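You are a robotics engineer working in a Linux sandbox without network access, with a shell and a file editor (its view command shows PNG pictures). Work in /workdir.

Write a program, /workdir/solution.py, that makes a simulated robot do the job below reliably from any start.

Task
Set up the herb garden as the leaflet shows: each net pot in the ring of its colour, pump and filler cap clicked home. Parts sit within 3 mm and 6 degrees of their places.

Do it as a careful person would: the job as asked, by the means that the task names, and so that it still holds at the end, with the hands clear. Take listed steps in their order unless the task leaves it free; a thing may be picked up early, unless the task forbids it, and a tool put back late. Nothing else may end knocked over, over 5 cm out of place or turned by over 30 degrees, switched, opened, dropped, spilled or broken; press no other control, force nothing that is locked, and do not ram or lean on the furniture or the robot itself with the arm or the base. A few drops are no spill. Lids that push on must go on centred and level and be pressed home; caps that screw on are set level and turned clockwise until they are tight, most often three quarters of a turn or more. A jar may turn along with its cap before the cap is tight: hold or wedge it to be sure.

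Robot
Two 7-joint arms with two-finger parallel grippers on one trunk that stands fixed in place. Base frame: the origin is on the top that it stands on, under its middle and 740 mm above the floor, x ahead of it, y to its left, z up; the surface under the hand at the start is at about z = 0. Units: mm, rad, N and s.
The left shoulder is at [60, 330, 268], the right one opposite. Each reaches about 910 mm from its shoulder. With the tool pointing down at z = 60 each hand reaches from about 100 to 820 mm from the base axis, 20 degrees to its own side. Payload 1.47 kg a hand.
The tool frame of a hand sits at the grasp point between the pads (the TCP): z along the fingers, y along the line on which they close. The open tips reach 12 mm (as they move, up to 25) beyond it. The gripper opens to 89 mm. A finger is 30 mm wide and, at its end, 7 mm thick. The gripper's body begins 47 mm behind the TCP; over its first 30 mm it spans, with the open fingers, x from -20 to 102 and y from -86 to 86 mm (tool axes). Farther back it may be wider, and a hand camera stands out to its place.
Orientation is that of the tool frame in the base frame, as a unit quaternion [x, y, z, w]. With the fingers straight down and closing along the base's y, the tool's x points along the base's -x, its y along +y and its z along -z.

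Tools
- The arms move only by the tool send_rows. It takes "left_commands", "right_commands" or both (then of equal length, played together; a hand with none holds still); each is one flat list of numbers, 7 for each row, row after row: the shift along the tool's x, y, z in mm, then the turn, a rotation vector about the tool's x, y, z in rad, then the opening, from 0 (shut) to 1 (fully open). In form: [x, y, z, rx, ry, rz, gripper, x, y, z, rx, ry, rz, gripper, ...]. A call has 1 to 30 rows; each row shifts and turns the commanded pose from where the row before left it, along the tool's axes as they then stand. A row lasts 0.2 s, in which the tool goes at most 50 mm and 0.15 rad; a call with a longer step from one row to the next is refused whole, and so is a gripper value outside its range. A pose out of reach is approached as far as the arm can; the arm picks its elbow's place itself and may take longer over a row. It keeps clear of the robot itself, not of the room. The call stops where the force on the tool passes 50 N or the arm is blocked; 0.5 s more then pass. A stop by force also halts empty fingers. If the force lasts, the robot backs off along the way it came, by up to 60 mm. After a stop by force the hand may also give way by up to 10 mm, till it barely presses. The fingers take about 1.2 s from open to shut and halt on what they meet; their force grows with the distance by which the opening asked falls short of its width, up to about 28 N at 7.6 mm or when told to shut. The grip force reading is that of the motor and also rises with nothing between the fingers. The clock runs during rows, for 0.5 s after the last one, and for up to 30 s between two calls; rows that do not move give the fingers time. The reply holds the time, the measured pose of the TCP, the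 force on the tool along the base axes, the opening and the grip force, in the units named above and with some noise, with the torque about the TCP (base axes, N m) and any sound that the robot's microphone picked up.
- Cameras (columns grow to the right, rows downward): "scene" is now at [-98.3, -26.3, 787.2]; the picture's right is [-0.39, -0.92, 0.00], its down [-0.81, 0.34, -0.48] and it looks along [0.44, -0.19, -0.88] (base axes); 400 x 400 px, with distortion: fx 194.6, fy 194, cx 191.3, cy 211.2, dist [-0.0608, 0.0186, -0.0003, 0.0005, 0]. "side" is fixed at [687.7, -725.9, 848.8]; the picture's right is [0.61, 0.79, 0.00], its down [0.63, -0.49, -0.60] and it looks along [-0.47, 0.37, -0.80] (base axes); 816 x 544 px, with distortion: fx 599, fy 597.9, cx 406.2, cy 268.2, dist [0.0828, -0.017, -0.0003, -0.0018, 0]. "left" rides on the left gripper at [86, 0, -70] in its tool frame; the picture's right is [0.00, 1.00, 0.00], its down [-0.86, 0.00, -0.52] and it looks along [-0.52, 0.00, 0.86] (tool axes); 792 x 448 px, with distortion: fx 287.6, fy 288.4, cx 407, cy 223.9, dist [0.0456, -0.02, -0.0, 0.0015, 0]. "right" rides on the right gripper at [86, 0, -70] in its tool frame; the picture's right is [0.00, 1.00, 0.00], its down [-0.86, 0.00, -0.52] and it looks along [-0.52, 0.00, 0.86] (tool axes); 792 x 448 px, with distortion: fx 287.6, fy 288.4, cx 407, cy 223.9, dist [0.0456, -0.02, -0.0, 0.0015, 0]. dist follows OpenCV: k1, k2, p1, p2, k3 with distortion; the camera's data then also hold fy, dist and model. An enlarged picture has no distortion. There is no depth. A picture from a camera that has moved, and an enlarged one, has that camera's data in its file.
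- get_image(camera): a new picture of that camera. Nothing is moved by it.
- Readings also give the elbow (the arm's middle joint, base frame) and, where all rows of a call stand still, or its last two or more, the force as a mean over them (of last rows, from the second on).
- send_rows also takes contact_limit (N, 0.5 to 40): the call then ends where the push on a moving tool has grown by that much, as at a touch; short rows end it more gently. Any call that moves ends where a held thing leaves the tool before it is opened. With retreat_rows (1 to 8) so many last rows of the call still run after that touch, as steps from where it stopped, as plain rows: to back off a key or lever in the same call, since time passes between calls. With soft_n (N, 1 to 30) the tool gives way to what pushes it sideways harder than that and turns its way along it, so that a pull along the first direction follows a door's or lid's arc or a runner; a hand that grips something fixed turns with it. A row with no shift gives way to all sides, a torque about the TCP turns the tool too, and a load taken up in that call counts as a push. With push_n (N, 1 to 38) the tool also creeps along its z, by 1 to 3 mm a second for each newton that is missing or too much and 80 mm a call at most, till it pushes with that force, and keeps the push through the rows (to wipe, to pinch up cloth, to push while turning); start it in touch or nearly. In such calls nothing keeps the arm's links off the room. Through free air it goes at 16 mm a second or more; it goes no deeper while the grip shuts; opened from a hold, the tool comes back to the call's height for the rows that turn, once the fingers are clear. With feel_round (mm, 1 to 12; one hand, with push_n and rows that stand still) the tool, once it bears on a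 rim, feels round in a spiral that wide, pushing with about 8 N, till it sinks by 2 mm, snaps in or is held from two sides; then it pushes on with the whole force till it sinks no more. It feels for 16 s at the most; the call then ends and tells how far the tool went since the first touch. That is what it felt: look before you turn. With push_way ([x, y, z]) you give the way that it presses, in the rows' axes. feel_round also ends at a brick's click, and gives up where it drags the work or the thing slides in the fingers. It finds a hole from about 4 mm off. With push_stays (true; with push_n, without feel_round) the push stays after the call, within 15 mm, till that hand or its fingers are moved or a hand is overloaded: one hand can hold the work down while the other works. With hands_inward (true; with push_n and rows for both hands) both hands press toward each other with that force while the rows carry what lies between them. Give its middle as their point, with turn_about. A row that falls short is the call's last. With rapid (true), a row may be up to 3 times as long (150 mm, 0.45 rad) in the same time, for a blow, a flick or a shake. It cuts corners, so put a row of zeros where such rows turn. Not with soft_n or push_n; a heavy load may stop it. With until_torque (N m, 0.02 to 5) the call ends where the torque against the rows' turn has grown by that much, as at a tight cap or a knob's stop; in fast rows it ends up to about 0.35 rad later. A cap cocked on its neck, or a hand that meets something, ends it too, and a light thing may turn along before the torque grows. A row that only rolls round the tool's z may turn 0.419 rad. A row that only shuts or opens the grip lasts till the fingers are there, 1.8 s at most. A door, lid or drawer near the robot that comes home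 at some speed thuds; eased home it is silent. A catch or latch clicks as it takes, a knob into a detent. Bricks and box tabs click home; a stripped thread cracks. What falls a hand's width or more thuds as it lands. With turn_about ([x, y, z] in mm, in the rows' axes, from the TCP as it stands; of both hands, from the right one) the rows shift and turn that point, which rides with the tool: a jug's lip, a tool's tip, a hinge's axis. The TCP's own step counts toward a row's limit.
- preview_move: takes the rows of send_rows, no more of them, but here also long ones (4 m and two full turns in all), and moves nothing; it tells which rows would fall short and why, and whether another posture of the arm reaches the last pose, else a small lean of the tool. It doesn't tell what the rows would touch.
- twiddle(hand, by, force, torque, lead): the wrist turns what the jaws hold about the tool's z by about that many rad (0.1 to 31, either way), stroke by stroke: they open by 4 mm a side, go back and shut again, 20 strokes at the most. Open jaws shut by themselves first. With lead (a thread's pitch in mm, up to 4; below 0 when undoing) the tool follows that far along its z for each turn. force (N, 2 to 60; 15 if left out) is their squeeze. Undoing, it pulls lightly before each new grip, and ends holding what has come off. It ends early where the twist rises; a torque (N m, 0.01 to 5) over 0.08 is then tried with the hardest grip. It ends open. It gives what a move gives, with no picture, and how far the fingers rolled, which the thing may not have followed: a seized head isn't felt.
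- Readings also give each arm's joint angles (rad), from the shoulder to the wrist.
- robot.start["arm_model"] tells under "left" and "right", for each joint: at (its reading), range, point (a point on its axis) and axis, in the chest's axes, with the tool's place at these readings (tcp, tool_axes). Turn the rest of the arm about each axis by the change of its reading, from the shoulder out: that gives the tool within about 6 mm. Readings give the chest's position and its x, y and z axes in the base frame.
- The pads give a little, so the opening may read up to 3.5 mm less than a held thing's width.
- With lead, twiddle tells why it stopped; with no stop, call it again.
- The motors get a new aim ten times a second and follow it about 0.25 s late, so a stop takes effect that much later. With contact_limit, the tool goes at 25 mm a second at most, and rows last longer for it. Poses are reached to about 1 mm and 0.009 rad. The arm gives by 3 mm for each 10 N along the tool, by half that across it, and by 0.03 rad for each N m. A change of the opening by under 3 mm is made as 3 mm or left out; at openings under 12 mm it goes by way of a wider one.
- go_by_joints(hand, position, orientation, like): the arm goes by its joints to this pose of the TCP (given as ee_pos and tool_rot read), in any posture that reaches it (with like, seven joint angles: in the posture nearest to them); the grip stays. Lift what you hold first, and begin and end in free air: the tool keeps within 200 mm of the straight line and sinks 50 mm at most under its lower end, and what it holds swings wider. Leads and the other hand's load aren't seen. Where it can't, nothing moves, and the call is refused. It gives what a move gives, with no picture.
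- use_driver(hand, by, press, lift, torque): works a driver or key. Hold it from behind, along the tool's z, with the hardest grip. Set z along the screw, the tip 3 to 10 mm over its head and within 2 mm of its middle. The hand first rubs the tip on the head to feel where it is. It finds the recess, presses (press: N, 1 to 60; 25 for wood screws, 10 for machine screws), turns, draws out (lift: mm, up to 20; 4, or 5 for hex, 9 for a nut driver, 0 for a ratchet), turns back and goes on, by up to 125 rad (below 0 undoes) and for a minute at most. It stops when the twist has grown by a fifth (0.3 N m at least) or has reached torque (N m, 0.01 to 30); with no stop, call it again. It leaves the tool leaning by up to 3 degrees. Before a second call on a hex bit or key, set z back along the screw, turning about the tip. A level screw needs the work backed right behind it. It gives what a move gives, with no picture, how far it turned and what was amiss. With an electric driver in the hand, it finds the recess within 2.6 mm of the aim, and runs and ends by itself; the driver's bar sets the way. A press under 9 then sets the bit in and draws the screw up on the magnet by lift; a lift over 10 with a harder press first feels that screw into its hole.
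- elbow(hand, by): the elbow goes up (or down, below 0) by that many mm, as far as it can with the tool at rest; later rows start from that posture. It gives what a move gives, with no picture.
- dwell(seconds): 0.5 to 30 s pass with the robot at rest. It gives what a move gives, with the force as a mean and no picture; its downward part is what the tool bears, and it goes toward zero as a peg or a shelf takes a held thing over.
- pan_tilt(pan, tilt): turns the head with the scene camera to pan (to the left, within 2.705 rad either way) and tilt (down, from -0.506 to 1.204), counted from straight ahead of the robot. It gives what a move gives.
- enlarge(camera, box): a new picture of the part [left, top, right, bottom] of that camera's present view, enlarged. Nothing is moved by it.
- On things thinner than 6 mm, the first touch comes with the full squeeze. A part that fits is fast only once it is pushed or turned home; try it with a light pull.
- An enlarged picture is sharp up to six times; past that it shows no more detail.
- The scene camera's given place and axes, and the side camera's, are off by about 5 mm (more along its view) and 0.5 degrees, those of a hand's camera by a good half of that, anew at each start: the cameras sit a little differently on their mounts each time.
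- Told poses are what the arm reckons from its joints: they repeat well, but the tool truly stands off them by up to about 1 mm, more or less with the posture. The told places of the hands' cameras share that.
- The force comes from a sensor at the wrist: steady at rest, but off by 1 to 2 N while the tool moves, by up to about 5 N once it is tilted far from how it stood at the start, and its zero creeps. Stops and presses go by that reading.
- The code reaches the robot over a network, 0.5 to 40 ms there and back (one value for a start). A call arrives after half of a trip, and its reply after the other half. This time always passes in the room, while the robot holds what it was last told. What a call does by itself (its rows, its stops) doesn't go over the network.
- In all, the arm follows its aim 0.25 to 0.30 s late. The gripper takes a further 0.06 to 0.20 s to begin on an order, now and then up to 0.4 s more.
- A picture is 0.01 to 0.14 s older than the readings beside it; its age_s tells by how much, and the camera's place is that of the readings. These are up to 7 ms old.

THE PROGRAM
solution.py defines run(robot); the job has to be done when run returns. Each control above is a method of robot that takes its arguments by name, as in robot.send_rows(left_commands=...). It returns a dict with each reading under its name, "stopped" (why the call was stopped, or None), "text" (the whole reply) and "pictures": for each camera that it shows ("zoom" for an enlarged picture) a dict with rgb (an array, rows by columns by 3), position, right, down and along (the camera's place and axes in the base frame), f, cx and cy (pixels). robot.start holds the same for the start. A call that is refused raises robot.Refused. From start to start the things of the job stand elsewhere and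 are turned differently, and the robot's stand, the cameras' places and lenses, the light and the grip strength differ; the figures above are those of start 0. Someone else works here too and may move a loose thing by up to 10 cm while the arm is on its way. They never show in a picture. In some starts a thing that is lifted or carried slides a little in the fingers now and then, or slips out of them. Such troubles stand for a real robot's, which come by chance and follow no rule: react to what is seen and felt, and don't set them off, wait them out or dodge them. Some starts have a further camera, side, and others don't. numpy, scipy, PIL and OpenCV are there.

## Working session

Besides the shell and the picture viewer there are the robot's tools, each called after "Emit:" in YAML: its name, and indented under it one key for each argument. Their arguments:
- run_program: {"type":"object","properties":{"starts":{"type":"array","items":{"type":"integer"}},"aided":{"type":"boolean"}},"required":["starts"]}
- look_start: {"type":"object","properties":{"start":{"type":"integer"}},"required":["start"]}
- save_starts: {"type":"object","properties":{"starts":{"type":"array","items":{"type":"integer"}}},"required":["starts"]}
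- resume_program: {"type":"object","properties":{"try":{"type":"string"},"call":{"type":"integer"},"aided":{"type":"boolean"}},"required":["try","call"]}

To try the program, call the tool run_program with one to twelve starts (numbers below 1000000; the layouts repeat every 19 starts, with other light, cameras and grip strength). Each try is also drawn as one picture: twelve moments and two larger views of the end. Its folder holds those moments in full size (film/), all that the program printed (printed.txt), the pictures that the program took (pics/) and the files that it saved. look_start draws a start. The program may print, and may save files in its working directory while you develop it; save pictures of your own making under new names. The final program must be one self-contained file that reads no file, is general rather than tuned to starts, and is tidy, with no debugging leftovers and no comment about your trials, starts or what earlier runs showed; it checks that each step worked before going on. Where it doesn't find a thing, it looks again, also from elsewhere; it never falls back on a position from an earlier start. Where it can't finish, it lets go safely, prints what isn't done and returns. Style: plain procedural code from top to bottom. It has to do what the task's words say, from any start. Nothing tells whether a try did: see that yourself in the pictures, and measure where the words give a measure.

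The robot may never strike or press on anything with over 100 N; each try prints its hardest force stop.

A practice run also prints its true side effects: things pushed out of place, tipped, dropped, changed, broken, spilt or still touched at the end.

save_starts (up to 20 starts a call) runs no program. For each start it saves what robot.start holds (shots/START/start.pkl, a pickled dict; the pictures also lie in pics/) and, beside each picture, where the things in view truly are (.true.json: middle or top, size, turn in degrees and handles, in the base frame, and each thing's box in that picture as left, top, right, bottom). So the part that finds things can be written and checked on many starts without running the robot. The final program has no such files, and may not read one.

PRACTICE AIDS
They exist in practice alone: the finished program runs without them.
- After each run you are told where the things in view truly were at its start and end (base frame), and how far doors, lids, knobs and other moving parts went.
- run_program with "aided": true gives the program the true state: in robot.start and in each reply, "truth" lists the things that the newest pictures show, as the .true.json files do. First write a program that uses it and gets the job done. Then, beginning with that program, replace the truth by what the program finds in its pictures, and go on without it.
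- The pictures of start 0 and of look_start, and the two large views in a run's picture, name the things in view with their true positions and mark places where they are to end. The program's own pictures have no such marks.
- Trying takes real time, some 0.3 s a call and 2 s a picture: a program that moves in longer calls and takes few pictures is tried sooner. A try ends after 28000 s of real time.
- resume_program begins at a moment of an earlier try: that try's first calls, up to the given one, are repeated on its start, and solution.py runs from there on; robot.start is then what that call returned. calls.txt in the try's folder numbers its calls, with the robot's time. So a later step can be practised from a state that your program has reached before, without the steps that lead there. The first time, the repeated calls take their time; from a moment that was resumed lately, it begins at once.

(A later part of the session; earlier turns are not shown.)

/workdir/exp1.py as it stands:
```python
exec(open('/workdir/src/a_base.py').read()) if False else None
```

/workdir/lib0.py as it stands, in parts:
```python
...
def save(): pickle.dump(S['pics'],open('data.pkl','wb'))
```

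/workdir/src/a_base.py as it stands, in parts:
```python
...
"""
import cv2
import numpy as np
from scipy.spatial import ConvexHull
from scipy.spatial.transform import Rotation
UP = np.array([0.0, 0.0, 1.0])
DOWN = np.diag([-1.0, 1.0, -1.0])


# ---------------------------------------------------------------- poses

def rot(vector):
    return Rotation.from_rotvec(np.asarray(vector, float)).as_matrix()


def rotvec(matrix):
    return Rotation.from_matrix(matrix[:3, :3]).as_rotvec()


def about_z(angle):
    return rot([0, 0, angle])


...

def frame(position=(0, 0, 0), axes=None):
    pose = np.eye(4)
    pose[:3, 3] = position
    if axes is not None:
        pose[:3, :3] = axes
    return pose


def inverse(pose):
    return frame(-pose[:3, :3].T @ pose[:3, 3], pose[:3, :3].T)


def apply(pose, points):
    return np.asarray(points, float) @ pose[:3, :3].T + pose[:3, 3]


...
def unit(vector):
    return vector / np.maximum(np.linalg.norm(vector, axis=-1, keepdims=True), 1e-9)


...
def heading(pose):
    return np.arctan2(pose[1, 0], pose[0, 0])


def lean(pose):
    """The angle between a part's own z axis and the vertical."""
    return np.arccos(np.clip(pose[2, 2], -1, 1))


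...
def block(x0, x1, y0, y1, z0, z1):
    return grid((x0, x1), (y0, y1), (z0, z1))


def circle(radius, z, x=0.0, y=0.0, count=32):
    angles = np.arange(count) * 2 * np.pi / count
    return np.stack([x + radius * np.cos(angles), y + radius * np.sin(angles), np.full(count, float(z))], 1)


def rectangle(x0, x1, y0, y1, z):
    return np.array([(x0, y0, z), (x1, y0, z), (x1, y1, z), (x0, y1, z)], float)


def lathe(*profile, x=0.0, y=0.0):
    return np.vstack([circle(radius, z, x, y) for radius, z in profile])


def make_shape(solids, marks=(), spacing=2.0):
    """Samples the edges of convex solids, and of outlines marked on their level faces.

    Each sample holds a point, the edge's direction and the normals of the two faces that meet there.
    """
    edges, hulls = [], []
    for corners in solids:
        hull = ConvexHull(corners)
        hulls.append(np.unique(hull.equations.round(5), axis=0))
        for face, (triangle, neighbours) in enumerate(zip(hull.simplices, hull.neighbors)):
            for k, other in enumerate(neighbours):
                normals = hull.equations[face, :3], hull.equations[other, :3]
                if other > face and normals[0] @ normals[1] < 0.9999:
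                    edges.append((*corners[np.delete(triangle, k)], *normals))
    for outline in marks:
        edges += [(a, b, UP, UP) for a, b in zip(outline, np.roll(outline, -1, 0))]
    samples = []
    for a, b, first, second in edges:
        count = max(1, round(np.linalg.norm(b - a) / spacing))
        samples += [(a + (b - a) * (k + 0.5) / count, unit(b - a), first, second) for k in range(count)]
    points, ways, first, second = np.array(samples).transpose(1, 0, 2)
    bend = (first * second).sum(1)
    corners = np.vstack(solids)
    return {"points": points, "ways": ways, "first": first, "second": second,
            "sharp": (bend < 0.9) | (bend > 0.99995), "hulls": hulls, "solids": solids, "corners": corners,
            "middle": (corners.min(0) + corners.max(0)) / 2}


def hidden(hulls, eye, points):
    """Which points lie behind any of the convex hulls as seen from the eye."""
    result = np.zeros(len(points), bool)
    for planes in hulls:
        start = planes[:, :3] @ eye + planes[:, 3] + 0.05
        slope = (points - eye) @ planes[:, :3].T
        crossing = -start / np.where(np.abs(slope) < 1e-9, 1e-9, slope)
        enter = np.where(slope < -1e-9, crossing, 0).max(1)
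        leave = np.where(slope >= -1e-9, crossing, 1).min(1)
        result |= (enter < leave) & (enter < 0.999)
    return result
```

View /workdir/pics/a.png

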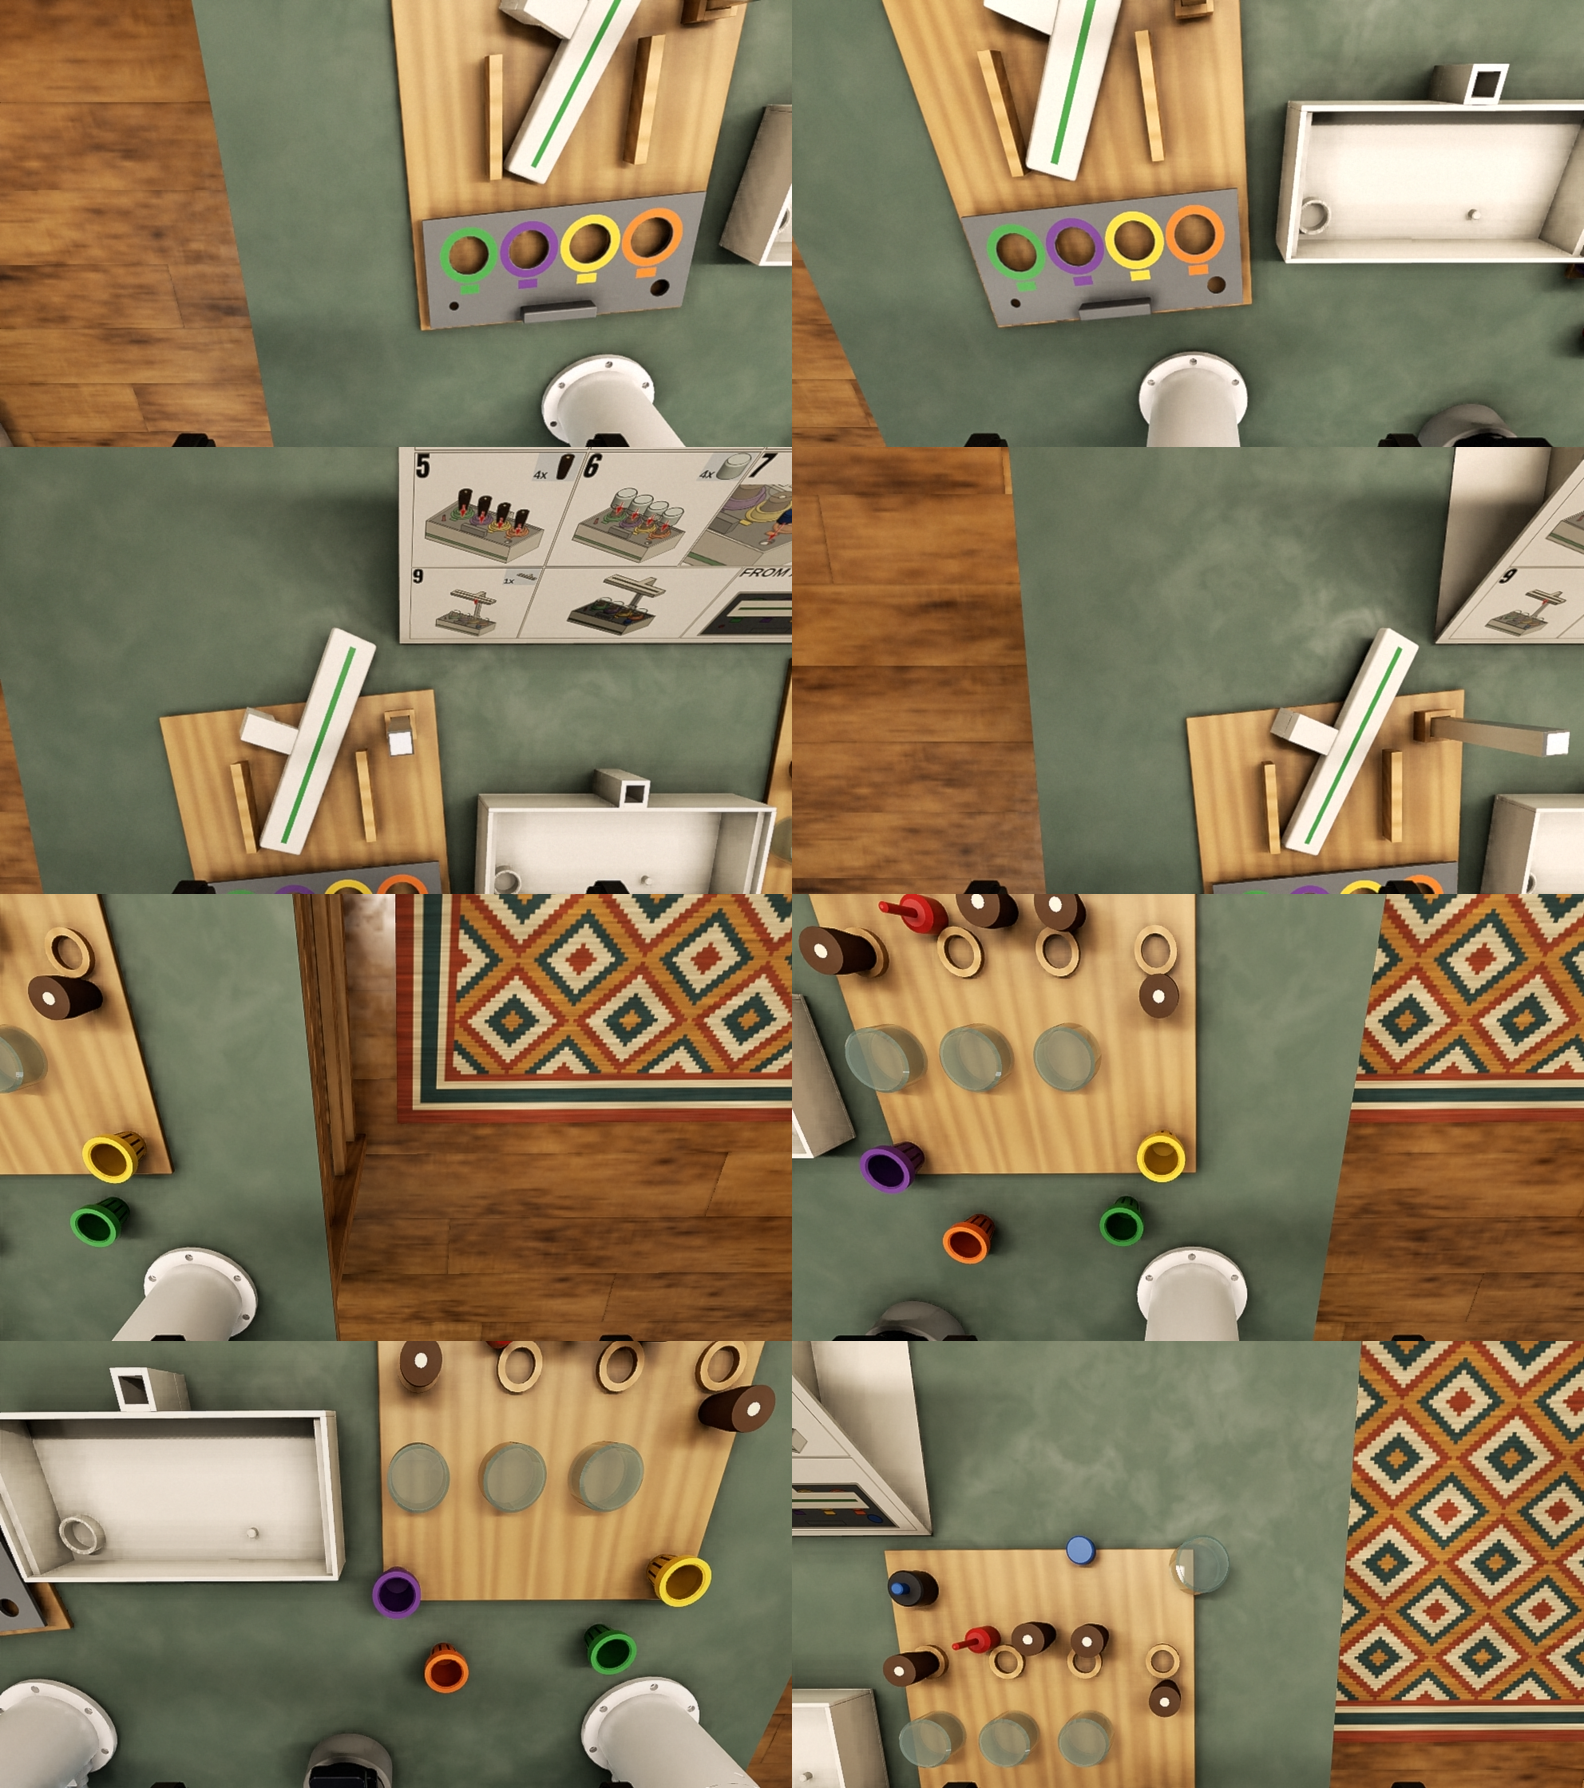

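```bash
cd /workdir; python3 - <<'E'
s=open('src/a_base.py').read()
s=s.replace("import cv2\n","from types import SimpleNamespace\n\nimport cv2\n")
s=s.replace('''DOWN = np.diag([-1.0, 1.0, -1.0])
''','''DOWN = np.diag([-1.0, 1.0, -1.0])
HANDS = ("left", "right")
SIDE = {"left": 1, "right": -1}
SHOULDER = {"left": np.array([60.0, 330.0]), "right": np.array([60.0, -330.0])}

state = SimpleNamespace()


class Trouble(Exception):
    """A step did not work out."""
''')
i=s.index("def make_shape"); j=s.index("def hidden")
s=s[:i]+'''def hull_planes(corners):
    return np.unique(ConvexHull(corners).equations.round(5), axis=0)


def make_shape(solids, holes=(), spacing=1.5, white=False):
    """Samples the edges of convex solids and of holes or marks in their level faces.

    The top faces of a white shape are brighter than whatever borders on them.
    """
    edges = []
    for corners in solids:
        hull = ConvexHull(corners)
        for face, (triangle, neighbours) in enumerate(zip(hull.simplices, hull.neighbors)):
            for k, other in enumerate(neighbours):
                first, second = hull.equations[face, :3], hull.equations[other, :3]
                if other > face and first @ second < 0.9999:
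                    off_top = second if first[2] > 0.99 else first if second[2] > 0.99 else 0 * UP
                    edges.append((*corners[np.delete(triangle, k)], first, second, off_top))
    for outline in holes:
        edges += [(a, b, UP, UP, np.cross(UP, unit(b - a))) for a, b in zip(outline, np.roll(outline, -1, 0))]
    samples = []
    for a, b, *normals in edges:
        count = max(1, round(np.linalg.norm(b - a) / spacing))
        samples += [(a + (b - a) * (k + 0.5) / count, unit(b - a), *normals) for k in range(count)]
    points, ways, first, second, off_top = np.array(samples).transpose(1, 0, 2)
    bend = (first * second).sum(1)
    corners = np.vstack(solids)
    return {"points": points, "ways": ways, "first": first, "second": second, "darker": off_top * white,
            "sharp": (bend < 0.9) | (bend > 0.99995), "solids": solids, "corners": corners,
            "hulls": [hull_planes(solid) for solid in solids], "middle": (corners.min(0) + corners.max(0)) / 2}


'''+s[j:]
s+='''

# Tank, deck and lamp have x towards their back and y along their length. The origin lies in the middle of a
# part's foot; that of the lamp lies on its top, over the socket.
RING_Y = (84.0, 28.0, -28.0, -84.0)
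RING_X = 18.0
CUP_AT = (-32.0, 100.0, 4.0)
PEG_AT = (-32.0, -50.0, 4.0)
FILLER_AT = (-33.0, -100.0, 5.0)
SOCKET_X = 72.5
RIM_Z = 64.5
LEDGE_Z = 56.0

SHAPES = {
    "tank": make_shape(
        [block(-60, -56, -130, 130, 0, RIM_Z), block(56, 60, -130, 130, 0, RIM_Z),
         block(-60, 60, -130, -126, 0, RIM_Z), block(-60, 60, 126, 130, 0, RIM_Z), block(-60, 60, -130, 130, 0, 4),
         block(-56, 56, 120, 126, 0, LEDGE_Z), block(-56, 56, -126, -120, 0, LEDGE_Z),
         block(60, 85, -12.5, 12.5, 0, RIM_Z), lathe((15.6, 4), (15.6, 22), x=CUP_AT[0], y=CUP_AT[1])],
        [rectangle(SOCKET_X - 8.3, SOCKET_X + 8.3, -8.3, 8.3, RIM_Z), circle(13.4, 22, *CUP_AT[:2])],
        spacing=3, white=True),
    "deck": make_shape(
        [block(-54.8, 54.8, -124.8, 124.8, 0, 5), block(-49.6, -38.4, -34.5, 34.5, 5, 22.5)],
        [circle(radius, 5, RING_X, y) for radius in (27, 18.8) for y in RING_Y]
        + [circle(4.8, 5, *CUP_AT[:2]), circle(9, 5, *FILLER_AT[:2])], spacing=3),
    "lamp": make_shape(
        [block(-75.5, -35.5, -109.7, 109.7, -13.6, 0), block(-35.5, 12.3, -12.3, 12.3, -14, 0),
         block(-12.3, 12.3, -12.3, 12.3, -38, -14)], [rectangle(-58.5, -52.5, -100, 100, 0)], spacing=3, white=True),
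    "post": make_shape([block(-8, 8, -8, 8, 0, 170)], spacing=2),
    "float": make_shape([lathe((12, 0), (12, 25.5), (8, 29.5)), lathe((3, 29.5), (3, 67.7), (1, 70))]),
    "pump": make_shape([lathe((16, 0), (16, 26.5), (14.5, 28)), lathe((5, 28), (5, 39), (4, 40))]),
    "pot": make_shape([lathe((13, 0), (17.8, 34)), lathe((21, 34), (21, 44))], [circle(16.5, 44)]),
    "plug": make_shape([lathe((10.2, 0), (14.2, 36), (14.2, 54))], [circle(4, 54)]),
    "dome": make_shape([lathe((25, 0), (25, 32.5), (22, 36))]),
    "cap": make_shape([lathe((8.8, 0), (8.8, 5.3)), lathe((12.4, 5.3), (12.4, 16.5), (11, 18))]),
}


def tip_reach(width):
    """How far the fingertips reach beyond the TCP at an opening: they move on an arc."""
    return np.sqrt(55 ** 2 - (width / 2 - 9) ** 2) - 30.6


def finger_boxes(width, widest=None):
    """Boxes (tool frame) that hold the fingers and their links at all openings from width to widest."""
    inner, outer = width / 2, (widest or width) / 2
    tip, back = tip_reach(max(width, 18)), tip_reach(widest or width)
    one = [(-15, 15, inner, outer + 7, back - 41, tip), (-10, 10, inner, outer + 14, back - 42, tip - 9),
           (-12, 12, inner + 2, outer + 24, back - 55, tip - 38),
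           (-10, 10, inner + 10, min(outer + 52, 86), back - 85, tip - 52)]
    return one + [(x0, x1, -y1, -y0, z0, z1) for x0, x1, y0, y1, z0, z1 in one]


BODY_BOXES = [(-24, 24, -52, 52, -85, -47), (-38, 38, -55, 55, -185, -85), (-56, -30, -22, 22, -119, -79),
              (-48, 48, -48, 48, -300, -185)]
CAMERA_BOXES = [(72, 108, -14, 14, -100, -65), (30, 80, -8, 8, -130, -85)]
'''
open('src/a_base.py','w').write(s)
E
cat > src/b_fit.py <<'E'


# ---------------------------------------------------------------- fitting shapes to pictures

def camera_pose(picture):
    axes = np.stack([picture["right"], picture["down"], picture["along"]], 1)
    return frame(picture["position"], Rotation.from_matrix(axes).as_matrix())


def make_view(hand, picture, width):
    """An enlarged (undistorted) picture with all that is needed to measure in it."""
    told = camera_pose(picture)
    own = [hull_planes(block(*np.add(box, (-1, 1) * 3))) for box in finger_boxes(width) + BODY_BOXES[:1]]
    return {"hand": hand, "told": told, "tool": told @ inverse(state.camera_on_tool[hand]), "own": own,
            "f": picture["f"], "centre": np.array([picture["cx"], picture["cy"]]), "rgb": picture["rgb"],
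            "smooth": cv2.GaussianBlur(picture["rgb"].astype(np.float32), (0, 0), 0.8)}


def camera(view):
    return view["told"] @ state.mount[view["hand"]]


def project(view, points):
    local = apply(inverse(camera(view)), points)
    return view["centre"] + view["f"] * local[..., :2] / np.maximum(local[..., 2:], 1)


def in_sight(view, points, blockers=()):
    """Which points are in the picture and neither behind the hand nor behind a blocker (kind, pose)."""
    pixels = project(view, points)
    result = (pixels > 3).all(1) & (pixels < np.array(view["rgb"].shape[1::-1]) - 4).all(1)
    eye = camera(view)[:3, 3]
    for hulls, pose in [(view["own"], view["tool"])] + [(SHAPES[kind]["hulls"], pose) for kind, pose in blockers]:
        if result.any():
            back = inverse(pose)
            result[result] = ~hidden(hulls, apply(back, eye), apply(back, points[result]))
    return result


def edges_in_view(kind, pose, view, blockers=()):
    """The edge samples of a part that a view shows, or None.

    "rate" is how many pixels an edge moves along its normal for each mm that its point moves.
    """
    shape, seen_from = SHAPES[kind], camera(view)
    rays = apply(inverse(pose), seen_from[:3, 3]) - shape["points"]
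    first, second = (rays * shape["first"]).sum(1) > 0, (rays * shape["second"]).sum(1) > 0
    chosen = np.flatnonzero((first != second) | (first & shape["sharp"]))
    chosen = chosen[in_sight(view, apply(pose, shape["points"][chosen]), [(kind, pose), *blockers])]
    if len(chosen) < 8:
        return None
    points = apply(pose, shape["points"][chosen])
    pixels = project(view, points)
    along, darker = (project(view, points + 0.1 * shape[key][chosen] @ pose[:3, :3].T) - pixels
                     for key in ("ways", "darker"))
    normals = unit(along)[:, ::-1] * [-1, 1]
    local = apply(inverse(seen_from), points)
    rate = view["f"] / local[:, 2:] * np.column_stack([normals, -(normals * local[:, :2]).sum(1) / local[:, 2]])
    return {"points": points, "pixels": pixels, "normals": normals, "rate": rate @ seen_from[:3, :3].T,
            "falling": np.sign((darker * normals).sum(1)), "scale": view["f"] / np.median(local[:, 2])}


def edge_strengths(view, edges, count, step=1.0):
    """The change of colour across each edge sample, at offsets of -count to count steps along its normal."""
    offsets = np.arange(-count - 1, count + 2)[None, :, None] * step
    normals = edges["normals"]
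    line = edges["pixels"][:, None] + offsets * normals[:, None]
    colours = sum(cv2.remap(view["smooth"], (line + beside * normals[:, None, ::-1] * [1, -1]).astype(np.float32),
                            None, cv2.INTER_LINEAR, borderMode=cv2.BORDER_REPLICATE) for beside in (-1.5, 0, 1.5))
    change = (colours[:, 2:] - colours[:, :-2]) / 6
    falling = edges["falling"][:, None]
    return np.where(falling == 0, np.linalg.norm(change, axis=2), np.maximum(0, -falling * change.sum(2) / 1.7))


def edge_offsets(view, edges, count):
    """For each edge sample, the offset (pixels) of the likeliest edge near it, and how sure that edge is."""
    strength = edge_strengths(view, edges, count + 1)
    inner, offsets = strength[:, 1:-1], np.arange(-count, count + 1)
    peaks = (inner >= strength[:, :-2]) & (inner > strength[:, 2:]) & (inner > 1.5)
    merit = peaks * np.sqrt(np.minimum(inner, 20)) * np.exp(-0.5 * (offsets / (0.6 * count)) ** 2)
    rows, best = np.arange(len(merit)), merit.argmax(1)
    before, peak, after = (strength[rows, best + k] for k in range(3))
    found = merit[rows, best] > 0
    offset = offsets[best] + 0.5 * (before - after) / np.minimum(before - 2 * peak + after, -1e-6)
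    return found * offset, found * np.minimum(peak / 6, 1)


def doubt(shift, turn, axes=np.eye(3)):
    """How far a pose may be off (one standard deviation): shifts along and turns about the given axes."""
    return np.kron(np.eye(2), axes[:3, :3]) * np.r_[np.broadcast_to(shift, 3), np.broadcast_to(turn, 3)]


def middle(kind, pose):
    return apply(pose, SHAPES[kind]["middle"])


def nudged(kind, pose, twist):
    """The pose shifted by twist[:3] and turned by twist[3:] about the part's middle."""
    axes = rot(twist[3:]) @ pose[:3, :3]
    return frame(middle(kind, pose) + twist[:3] - axes @ SHAPES[kind]["middle"], axes)


def twist_rates(edges, about):
    return np.hstack([edges["rate"], np.cross(edges["points"] - about, edges["rate"])])


def rough_fit(kind, pose, views, spread, blockers=()):
    """Searches the whole spread, by random trials that narrow down, for the pose whose edges match best."""
    count, rates, tables = 24, [], []
    for view in views:
        edges = edges_in_view(kind, pose, view, blockers)
        if edges:
            rate = twist_rates(edges, middle(kind, pose)) @ spread
            step = max(0.6, 3 * np.percentile(np.linalg.norm(rate, axis=1), 90) / count)
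            strength = edge_strengths(view, edges, count, step)
            rates.append(rate / step)
            tables.append(strength / (strength + 5 * max(1, step)))
    if not rates:
        return pose
    every = slice(None, None, 1 + sum(map(len, rates)) // 500)
    rates, table = np.vstack(rates)[every], np.vstack(tables)[every].astype(np.float32)
    best, chance = np.zeros((1, 6)), np.random.default_rng(0)
    for blur, width in ((2.0, 1.0), (1.3, 0.4), (0.8, 0.15), (0.5, 0.06)):
        trials = best[chance.integers(len(best), size=1200)] + width * chance.normal(size=(1200, 6))
        columns = np.clip(np.rint(trials @ rates.T).astype(int) + count, 0, 2 * count)
        merit = cv2.GaussianBlur(table, (13, 1), blur)[np.arange(len(rates)), columns].mean(1)
        best = trials[np.argsort(0.002 * (trials ** 2).sum(1) - merit)[:15]]
    return nudged(kind, pose, spread @ best[0])


def edge_weights(edges, offset, sure, count):
    """Robust weights; all the samples of one view together count as about twenty independent ones."""
    noise = max(0.35, 0.08 * edges["scale"])
    return sure / (1 + (3 * offset / count) ** 2) ** 2 * min(1, 20 / len(sure)) / noise ** 2


def fit(kind, guess, views, spread, blockers=(), rough=1):
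    """The pose, within about the spread of the guess, at which the part's edges lie on those in the views."""
    pose = guess
    for k in range(rough):
        pose = rough_fit(kind, pose, views, spread * 0.4 ** k, blockers)
    off = np.linalg.pinv(spread) @ np.r_[middle(kind, pose) - middle(kind, guess), rotvec(pose @ inverse(guess))]
    for count in (5, 4, 3, 3):
        matrix, vector = np.eye(6), -off
        for view in views:
            edges = edges_in_view(kind, pose, view, blockers)
            if edges:
                offset, sure = edge_offsets(view, edges, count)
                rates = twist_rates(edges, middle(kind, pose)) @ spread
                weighted = rates.T * edge_weights(edges, offset, sure, count)
                matrix, vector = matrix + weighted @ rates, vector + weighted @ offset
        off = off + np.linalg.solve(matrix, vector)
        pose = nudged(kind, guess, spread @ off)
    return pose


def edge_support(kind, pose, views, blockers=()):
    """The share of the part's visible edges that the views confirm, and the number of those edge samples."""
    votes = [np.zeros(0)]
    for view in views:
        edges = edges_in_view(kind, pose, view, blockers)
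        if edges:
            offset, sure = edge_offsets(view, edges, 3)
            votes.append((np.abs(offset) < max(1.0, 0.35 * edges["scale"])) * np.minimum(1, 2 * sure))
    votes = np.concatenate(votes)
    return votes.sum() / max(len(votes), 1), len(votes)


def calibrate(hand, tank, views):
    """Works out how a hand's camera truly sits on its mount, from views of the tank from all sides."""
    limits = np.r_[3, 3, 5, 0.006, 0.006, 0.006, 20, 20, 0.1]
    marks = rectangle(-60, 60, -100, 100, RIM_Z)
    singles = [fit("tank", tank, [view], doubt((4, 4, 5), (0.002, 0.002, 0.012)), rough=2) for view in views]
    targets = [project(view, apply(single, marks)) for view, single in zip(views, singles)]

    def use(unknowns):
        state.mount[hand] = frame(unknowns[:3], rot(unknowns[3:6]))
        return nudged("tank", tank, np.r_[unknowns[6:8], 0, 0, 0, unknowns[8]])

    def mark_misses(unknowns):
        points = apply(use(unknowns), marks)
        return np.r_[np.ravel([project(view, points) for view in views]) - np.ravel(targets), unknowns / limits]

    def edge_misses(unknowns, matches):
        pose = use(unknowns)
        return np.concatenate([weights * ((project(view, apply(pose, points)) - pixels) * normals).sum(1)
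                               for view, points, pixels, normals, weights in matches] + [unknowns / limits])

    unknowns = least_squares(mark_misses, np.zeros(9), loss="cauchy", x_scale=limits).x
    for count in (4, 3, 3):
        pose, matches = use(unknowns), []
        for view in views:
            edges = edges_in_view("tank", pose, view)
            if edges:
                offset, sure = edge_offsets(view, edges, count)
                matches.append((view, apply(inverse(pose), edges["points"]),
                                edges["pixels"] + offset[:, None] * edges["normals"], edges["normals"],
                                np.sqrt(edge_weights(edges, offset, sure, count))))
        unknowns = least_squares(edge_misses, unknowns, x_scale=limits, args=(matches,)).x
    return use(unknowns)
E
sed -i 's/^from scipy.spatial import ConvexHull/from scipy.optimize import least_squares\nfrom scipy.spatial import ConvexHull/' src/a_base.py
cat > src/c_find.py <<'E'


# ---------------------------------------------------------------- finding the parts

CELL = 2.0
PLAN_X, PLAN_Y = np.arange(-40, 660, CELL), np.arange(-780, 780, CELL)


def plan_point(index, z):
    return np.array([PLAN_X[index[0]], PLAN_Y[index[1]], z])


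def from_above(view, image, z):
    """An image of the view redrawn on the level plane at height z, and the mask of what it covers."""
    seen_from = inverse(camera(view))
    lens = np.array([[view["f"], 0, view["centre"][0]], [0, view["f"], view["centre"][1]], [0, 0, 1]])
    to_pixels = lens @ seen_from[:3] @ np.array([[0, CELL, PLAN_X[0]], [CELL, 0, PLAN_Y[0]], [0, 0, z], [0, 0, 1]])
    free = np.ones(image.shape[:2], np.float32)
    for box in view["fingers"]:
        cv2.fillConvexPoly(free, cv2.convexHull(project(view, box).astype(np.int32)), 0)
    flags = cv2.INTER_LINEAR | cv2.WARP_INVERSE_MAP
    drawn, covered = (cv2.warpPerspective(each, to_pixels, (len(PLAN_Y), len(PLAN_X)), flags=flags)
                      for each in (image, free))
    in_front = np.add.outer(to_pixels[2, 1] * np.arange(len(PLAN_X)), to_pixels[2, 0] * np.arange(len(PLAN_Y)))
    return drawn, cv2.erode(covered, np.ones((3, 3))) * (in_front + to_pixels[2, 2] > 0) > 0.99


def peaks(scores, least, apart, most):
    """The indices of the highest scores that lie some way apart."""
    scores, found = scores.astype(np.float32), []
    while len(found) < most and scores.max() > least:
        found.append(np.unravel_index(scores.argmax(), scores.shape))
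        cv2.circle(scores, (int(found[-1][1]), int(found[-1][0])), int(apart / CELL), -1, -1)
    return found


def outline_guesses(kind, views, top, foot, turns, most):
    """Poses at which the level edges of a part, top mm above its foot, match the edges seen from above."""
    field, count = 0, 0.3
    for view in views:
        drawn, covered = from_above(view, view["smooth"], foot + top)
        gx, gy = (cv2.Sobel(drawn, -1, *order, scale=1 / 8) for order in ((0, 1), (1, 0)))
        xx, yy, xy = (gx * gx).sum(2), (gy * gy).sum(2), (gx * gy).sum(2)
        field = field + covered[..., None] * np.dstack([xx - yy, 2 * xy]) / (xx + yy + 9)[..., None]
        count = count + covered
    field = cv2.GaussianBlur((field / count[..., None]).astype(np.float32), (0, 0), 0.7)
    shape = SHAPES[kind]
    level = (np.abs(shape["points"][:, 2] - top) < 4) & (np.abs(shape["ways"][:, 2]) < 0.1)
    half = int(np.linalg.norm(shape["points"][level, :2], axis=1).max() / CELL) + 2
    scores = []
    for turn in turns:
        cells = np.rint(shape["points"][level] @ about_z(turn).T / CELL).astype(int)[:, :2] + half
        doubled = 2 * (np.arctan2(shape["ways"][level, 1], shape["ways"][level, 0]) + turn)
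        stencil = np.zeros((2 * half + 1, 2 * half + 1, 2), np.float32)
        np.add.at(stencil, tuple(cells.T), -np.column_stack([np.cos(doubled), np.sin(doubled)]) / level.sum())
        scores.append(sum(cv2.filter2D(field[..., k], -1, stencil[..., k], borderType=cv2.BORDER_CONSTANT)
                          for k in range(2)))
    scores = np.array(scores)
    return [frame(plan_point(index, foot), about_z(turns[scores[(slice(None), *index)].argmax()]))
            for index in peaks(scores.max(0), 0.15, 20, most)]
E
python3 - <<'E'
s=open('/workdir/src/b_fit.py').read()
s=s.replace('''    own = [hull_planes(block(*np.add(box, (-1, 1) * 3))) for box in finger_boxes(width) + BODY_BOXES[:1]]
    return {"hand": hand, "told": told, "tool": told @ inverse(state.camera_on_tool[hand]), "own": own,
''','''    held_at = told @ inverse(state.camera_on_tool[hand])
    own = [block(*np.add(box, (-1, 1) * 3)) for box in finger_boxes(width) + BODY_BOXES[:1]]
    return {"hand": hand, "told": told, "tool": held_at, "own": [hull_planes(box) for box in own],
            "fingers": [apply(held_at, box) for box in own],
''')
open('/workdir/src/b_fit.py','w').write(s)
E
cat > dev.py <<'E'
import glob, pickle, time, json
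for _f in sorted(glob.glob('/workdir/src/*.py')): exec(compile(open(_f).read(),_f,'exec'))
from PIL import Image
def reset():
    s=pickle.load(open('/workdir/shots/0/start.pkl','rb'))
    state.mount={h:np.eye(4) for h in HANDS}
    c=frame([86,0,-70],Rotation.from_matrix(np.array([[0,1,0],[-0.8571,0,-0.5151],[-0.5151,0,0.8571]]).T).as_matrix())
    state.camera_on_tool={h:c for h in HANDS}
def truth(i):
    T={}
    for f in glob.glob(f'/workdir/shots/{i%19}/pics/*.true.json'):
        for t in json.load(open(f))['things']: T[(t['name'],tuple(t['centre']))]=t
    return list(T.values())
def draw(v,objs,s=1,blockers=()):
    im=cv2.resize(v['rgb'],None,fx=s,fy=s,interpolation=cv2.INTER_CUBIC)
    for kind,pose in objs:
        e=edges_in_view(kind,pose,v,blockers)
        if e:
            for u in (e['pixels']+0.5)*s-0.5: cv2.circle(im,(int(round(u[0]*8)),int(round(u[1]*8))),5,(255,0,255),-1,cv2.LINE_AA,3)
    return im
def show(ims,cols=2,out='/workdir/pics/a.png',scale=1):
    if scale!=1: ims=[cv2.resize(i,None,fx=scale,fy=scale,interpolation=cv2.INTER_AREA) for i in ims]
    h=max(i.shape[0] for i in ims); w=max(i.shape[1] for i in ims)
    W=np.zeros((h*((len(ims)+cols-1)//cols),w*cols,3),np.uint8)
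    for k,i in enumerate(ims): W[k//cols*h:k//cols*h+i.shape[0],k%cols*w:k%cols*w+i.shape[1]]=i if i.ndim==3 else i[...,None]
    Image.fromarray(W).save(out)
def P(pose): return f"{pose[:3,3].round(1)} yaw {np.degrees(heading(pose)):.1f} lean {np.degrees(lean(pose)):.1f}"
np.set_printoptions(suppress=True,linewidth=160)
E
cat > t6.py <<'E'
from dev import *
for i in (0,2,17):
    reset()
    V=[make_view(p['hand'],p,89) for p in pickle.load(open(f'runs/006_start{i}/data.pkl','rb'))]
    for kind,top,foot,turns,most in (('tank',RIM_Z,0,np.radians(np.arange(-90,90,3)),3),('deck',5,20,np.radians(np.arange(-90,90,3)),3),('post',170,8,np.radians(np.arange(-45,45,10)),5),('dome',34,6,[0],8)):
        t=time.time(); G=outline_guesses(kind,V,top,foot,turns,most); t=time.time()-t
        for g in G:
            p=fit(kind,g,V,doubt((3,3,3),(0.001,0.001,0.03)))
            print(i,kind,round(t,1),P(g),'->',P(p),np.round(edge_support(kind,p,V),2))
E
python3 t6.py
```

```text
0 tank 1.8 [ 308. -180.    0.] yaw 0.0 lean 0.0 -> [ 306.  -180.7   -6.1] yaw -0.1 lean 0.0 [   0.48 7385.  ]
0 tank 1.8 [ 306. -200.    0.] yaw 0.0 lean 0.0 -> [ 307.7 -195.9   -1.1] yaw -0.6 lean 0.0 [   0.31 7381.  ]
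0 tank 1.8 [ 306. -160.    0.] yaw 0.0 lean 0.0 -> [ 308.5 -163.4    2.4] yaw -0.1 lean 0.0 [   0.32 7244.  ]
0 deck 1.6 [236. 116.  20.] yaw -3.0 lean 0.0 -> [235.9 117.2  19.7] yaw -1.5 lean 0.0 [   0.46 3979.  ]
0 deck 1.6 [234.  62.  20.] yaw -3.0 lean 0.0 -> [234.7  61.4  19.9] yaw -1.5 lean 0.0 [   0.35 3767.  ]
0 deck 1.6 [238. 174.  20.] yaw -3.0 lean 0.0 -> [237.8 173.4  20.5] yaw -1.7 lean 0.0 [   0.31 4008.  ]
0 post 0.4 [ 540. -760.    8.] yaw -45.0 lean 0.0 -> [ 539.7 -757.8    6.2] yaw -45.5 lean 0.0 [  0.3 303. ]
0 post 0.4 [ 426. -762.    8.] yaw -45.0 lean 0.0 -> [ 424.9 -758.1    7.5] yaw -46.1 lean 0.0 [  0.31 421.  ]
0 post 0.4 [ 482. -760.    8.] yaw -45.0 lean 0.0 -> [ 474.  -758.4    7.2] yaw -44.9 lean 0.0 [  0.43 303.  ]
0 post 0.4 [ 512. -728.    8.] yaw -45.0 lean 0.0 -> [ 506.4 -728.1    8.3] yaw -44.4 lean 0.0 [  0.27 303.  ]
0 post 0.4 [ 454. -728.    8.] yaw -45.0 lean 0.0 -> [ 450.4 -728.5    8.6] yaw -44.9 lean 0.0 [  0.25 303.  ]
0 dome 0.3 [  86. -568.    6.] yaw 0.0 lean 0.0 -> [  83.  -569.4    2.2] yaw -0.0 lean 0.0 [  0.44 553.  ]
0 dome 0.3 [ 152. -450.    6.] yaw 0.0 lean 0.0 -> [ 150.6 -450.9    3.4] yaw 0.1 lean 0.0 [  0.37 700.  ]
0 dome 0.3 [ 322. -528.    6.] yaw 0.0 lean 0.0 -> [ 319.  -528.8    1.2] yaw -0.0 lean 0.0 [   0.63 1115.  ]
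0 dome 0.3 [ 320. -452.    6.] yaw 0.0 lean 0.0 -> [ 318.1 -452.6   -0.3] yaw 0.2 lean 0.0 [   0.58 1247.  ]
0 dome 0.3 [ 322. -602.    6.] yaw 0.0 lean 0.0 -> [ 319.4 -604.9    1.8] yaw 0.6 lean 0.0 [   0.63 1115.  ]
0 dome 0.3 [ 202. -302.    6.] yaw 0.0 lean 0.0 -> [ 204.9 -300.7    5.3] yaw -0.0 lean 0.0 [  0.34 995.  ]
0 dome 0.3 [ 238. -530.    6.] yaw 0.0 lean 0.0 -> [ 234.9 -533.8   -1.1] yaw -0.1 lean 0.0 [  0.42 559.  ]
0 dome 0.3 [258.  90.   6.] yaw 0.0 lean 0.0 -> [252.6  87.1  -4.5] yaw 0.8 lean 0.0 [   0.27 1058.  ]
2 tank 1.6 [308. 120.   0.] yaw 0.0 lean 0.0 -> [309.2 120.7   0.5] yaw 0.3 lean 0.1 [   0.54 7239.  ]
2 tank 1.6 [310. 100.   0.] yaw 0.0 lean 0.0 -> [307.6  93.4  -4.5] yaw 0.3 lean 0.0 [   0.28 7255.  ]
2 tank 1.6 [308. 142.   0.] yaw 0.0 lean 0.0 -> [307.1 140.7  -7.5] yaw 0.1 lean 0.1 [   0.31 7470.  ]
2 deck 1.7 [236. 408.  20.] yaw 6.0 lean 0.0 -> [232.6 408.8  12.4] yaw 5.9 lean 0.0 [   0.73 3191.  ]
2 deck 1.7 [230. 464.  20.] yaw 6.0 lean 0.0 -> [226.8 464.8  11.8] yaw 5.8 lean 0.0 [   0.49 2646.  ]
2 deck 1.7 [240. 354.  20.] yaw 6.0 lean 0.0 -> [238.2 353.2  12.2] yaw 5.7 lean 0.0 [   0.46 3779.  ]
2 post 0.4 [ 426. -752.    8.] yaw -45.0 lean 0.0 -> [ 421.9 -756.    11.6] yaw -44.6 lean 0.0 [  0.47 435.  ]
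2 post 0.4 [ 426. -686.    8.] yaw -45.0 lean 0.0 -> [ 420.  -683.1    4.9] yaw -43.6 lean 0.0 [  0.4 558. ]
2 post 0.4 [ 540. -686.    8.] yaw -45.0 lean 0.0 -> [ 541.7 -686.4    7.8] yaw -45.4 lean 0.0 [  0.45 328.  ]
2 post 0.4 [ 482. -622.    8.] yaw -45.0 lean 0.0 -> [ 485.3 -624.3    8. ] yaw -44.6 lean 0.0 [  0.47 466.  ]
2 post 0.4 [ 426. -622.    8.] yaw -45.0 lean 0.0 -> [ 420.6 -623.8   10.6] yaw -44.4 lean 0.0 [  0.49 673.  ]
2 dome 0.3 [ 152. -104.    6.] yaw 0.0 lean 0.0 -> [ 150.8 -104.     5.1] yaw -0.6 lean 0.0 [  0.39 860.  ]
2 dome 0.3 [ 322. -226.    6.] yaw 0.0 lean 0.0 -> [ 323.2 -226.4    8.2] yaw -0.4 lean 0.0 [   0.74 2039.  ]
2 dome 0.3 [ 322. -150.    6.] yaw 0.0 lean 0.0 -> [ 323.1 -150.6    8.4] yaw -0.4 lean 0.0 [   0.71 1723.  ]
2 dome 0.3 [322. -76.   6.] yaw 0.0 lean 0.0 -> [323.1 -74.9   8.8] yaw -0.0 lean 0.0 [   0.67 1715.  ]
2 dome 0.3 [ 172. -260.    6.] yaw 0.0 lean 0.0 -> [ 171.2 -261.     6.2] yaw 0.1 lean 0.0 [   0.39 1109.  ]
2 dome 0.3 [230. -52.   6.] yaw 0.0 lean 0.0 -> [229.6 -51.5   7.5] yaw -0.4 lean 0.0 [  0.38 890.  ]
2 dome 0.3 [250. 492.   6.] yaw 0.0 lean 0.0 -> [252.3 492.5   0.1] yaw 0.1 lean 0.0 [  0.22 665.  ]
2 dome 0.3 [254. 440.   6.] yaw 0.0 lean 0.0 -> [248.8 438.9  12.4] yaw 0.4 lean 0.0 [  0.32 669.  ]
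17 tank 1.8 [256. 170.   0.] yaw 0.0 lean 0.0 -> [255.4 171.3   1.4] yaw -0.1 lean 0.1 [   0.45 7404.  ]
17 tank 1.8 [254. 190.   0.] yaw 0.0 lean 0.0 -> [254.7 182.5  -1.2] yaw 0.0 lean 0.0 [   0.32 7337.  ]
17 tank 1.8 [256. 144.   0.] yaw 0.0 lean 0.0 -> [255.3 147.2   0.9] yaw 0.1 lean 0.0 [   0.27 7519.  ]
17 deck 1.7 [220. 476.  20.] yaw 0.0 lean 0.0 -> [220.8 476.4  20.8] yaw 0.1 lean 0.0 [   0.74 2403.  ]
17 deck 1.7 [220. 420.  20.] yaw 0.0 lean 0.0 -> [220.9 420.1  20.9] yaw 0.2 lean 0.0 [   0.44 2755.  ]
17 deck 1.7 [220. 534.  20.] yaw 0.0 lean 0.0 -> [220.6 532.6  20.5] yaw 0.1 lean 0.0 [   0.5 2191. ]
17 post 0.4 [416. 378.   8.] yaw 5.0 lean 0.0 -> [415.8 377.9   7.7] yaw 6.6 lean 0.1 [   0.52 1140.  ]
17 post 0.4 [ 526. -610.    8.] yaw -45.0 lean 0.0 -> [ 524.8 -612.2   10.9] yaw -46.2 lean 0.0 [  0.55 372.  ]
17 post 0.4 [ 526. -676.    8.] yaw -45.0 lean 0.0 -> [ 525.8 -678.9    3.9] yaw -45.5 lean 0.0 [  0.53 348.  ]
17 post 0.4 [ 582. -740.    8.] yaw -45.0 lean 0.0 -> [ 583.6 -741.6   10. ] yaw -43.8 lean 0.0 [  0.44 303.  ]
17 post 0.4 [ 468. -610.    8.] yaw -45.0 lean 0.0 -> [ 469.9 -612.5    7.3] yaw -44.9 lean 0.0 [  0.37 489.  ]
17 dome 0.3 [244. 448.   6.] yaw 0.0 lean 0.0 -> [244.8 445.5   8.8] yaw -0.1 lean 0.0 [  0.28 641.  ]
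17 dome 0.3 [244. 556.   6.] yaw 0.0 lean 0.0 -> [244.2 554.9   6.9] yaw 0.1 lean 0.0 [  0.31 573.  ]
17 dome 0.3 [244. 502.   6.] yaw 0.0 lean 0.0 -> [244.4 500.2   8.5] yaw -0.1 lean 0.0 [  0.27 588.  ]
17 dome 0.3 [ 278. -102.    6.] yaw 0.0 lean 0.0 -> [ 277.7 -100.8    6. ] yaw -0.3 lean 0.0 [   0.52 1327.  ]
17 dome 0.3 [ 278. -190.    6.] yaw 0.0 lean 0.0 -> [ 279.3 -191.     9.8] yaw -0.4 lean 0.0 [   0.64 1464.  ]
17 dome 0.3 [244. 392.   6.] yaw 0.0 lean 0.0 -> [240.7 392.7   1.3] yaw 0.0 lean 0.0 [  0.3 839. ]
17 dome 0.3 [ 116. -168.    6.] yaw 0.0 lean 0.0 -> [ 115.7 -168.6    5.9] yaw 0.4 lean 0.0 [   0.39 1074.  ]
17 dome 0.3 [ 268. -254.    6.] yaw 0.0 lean 0.0 -> [ 269.3 -256.     9.7] yaw 0.5 lean 0.1 [   0.69 1524.  ]
```

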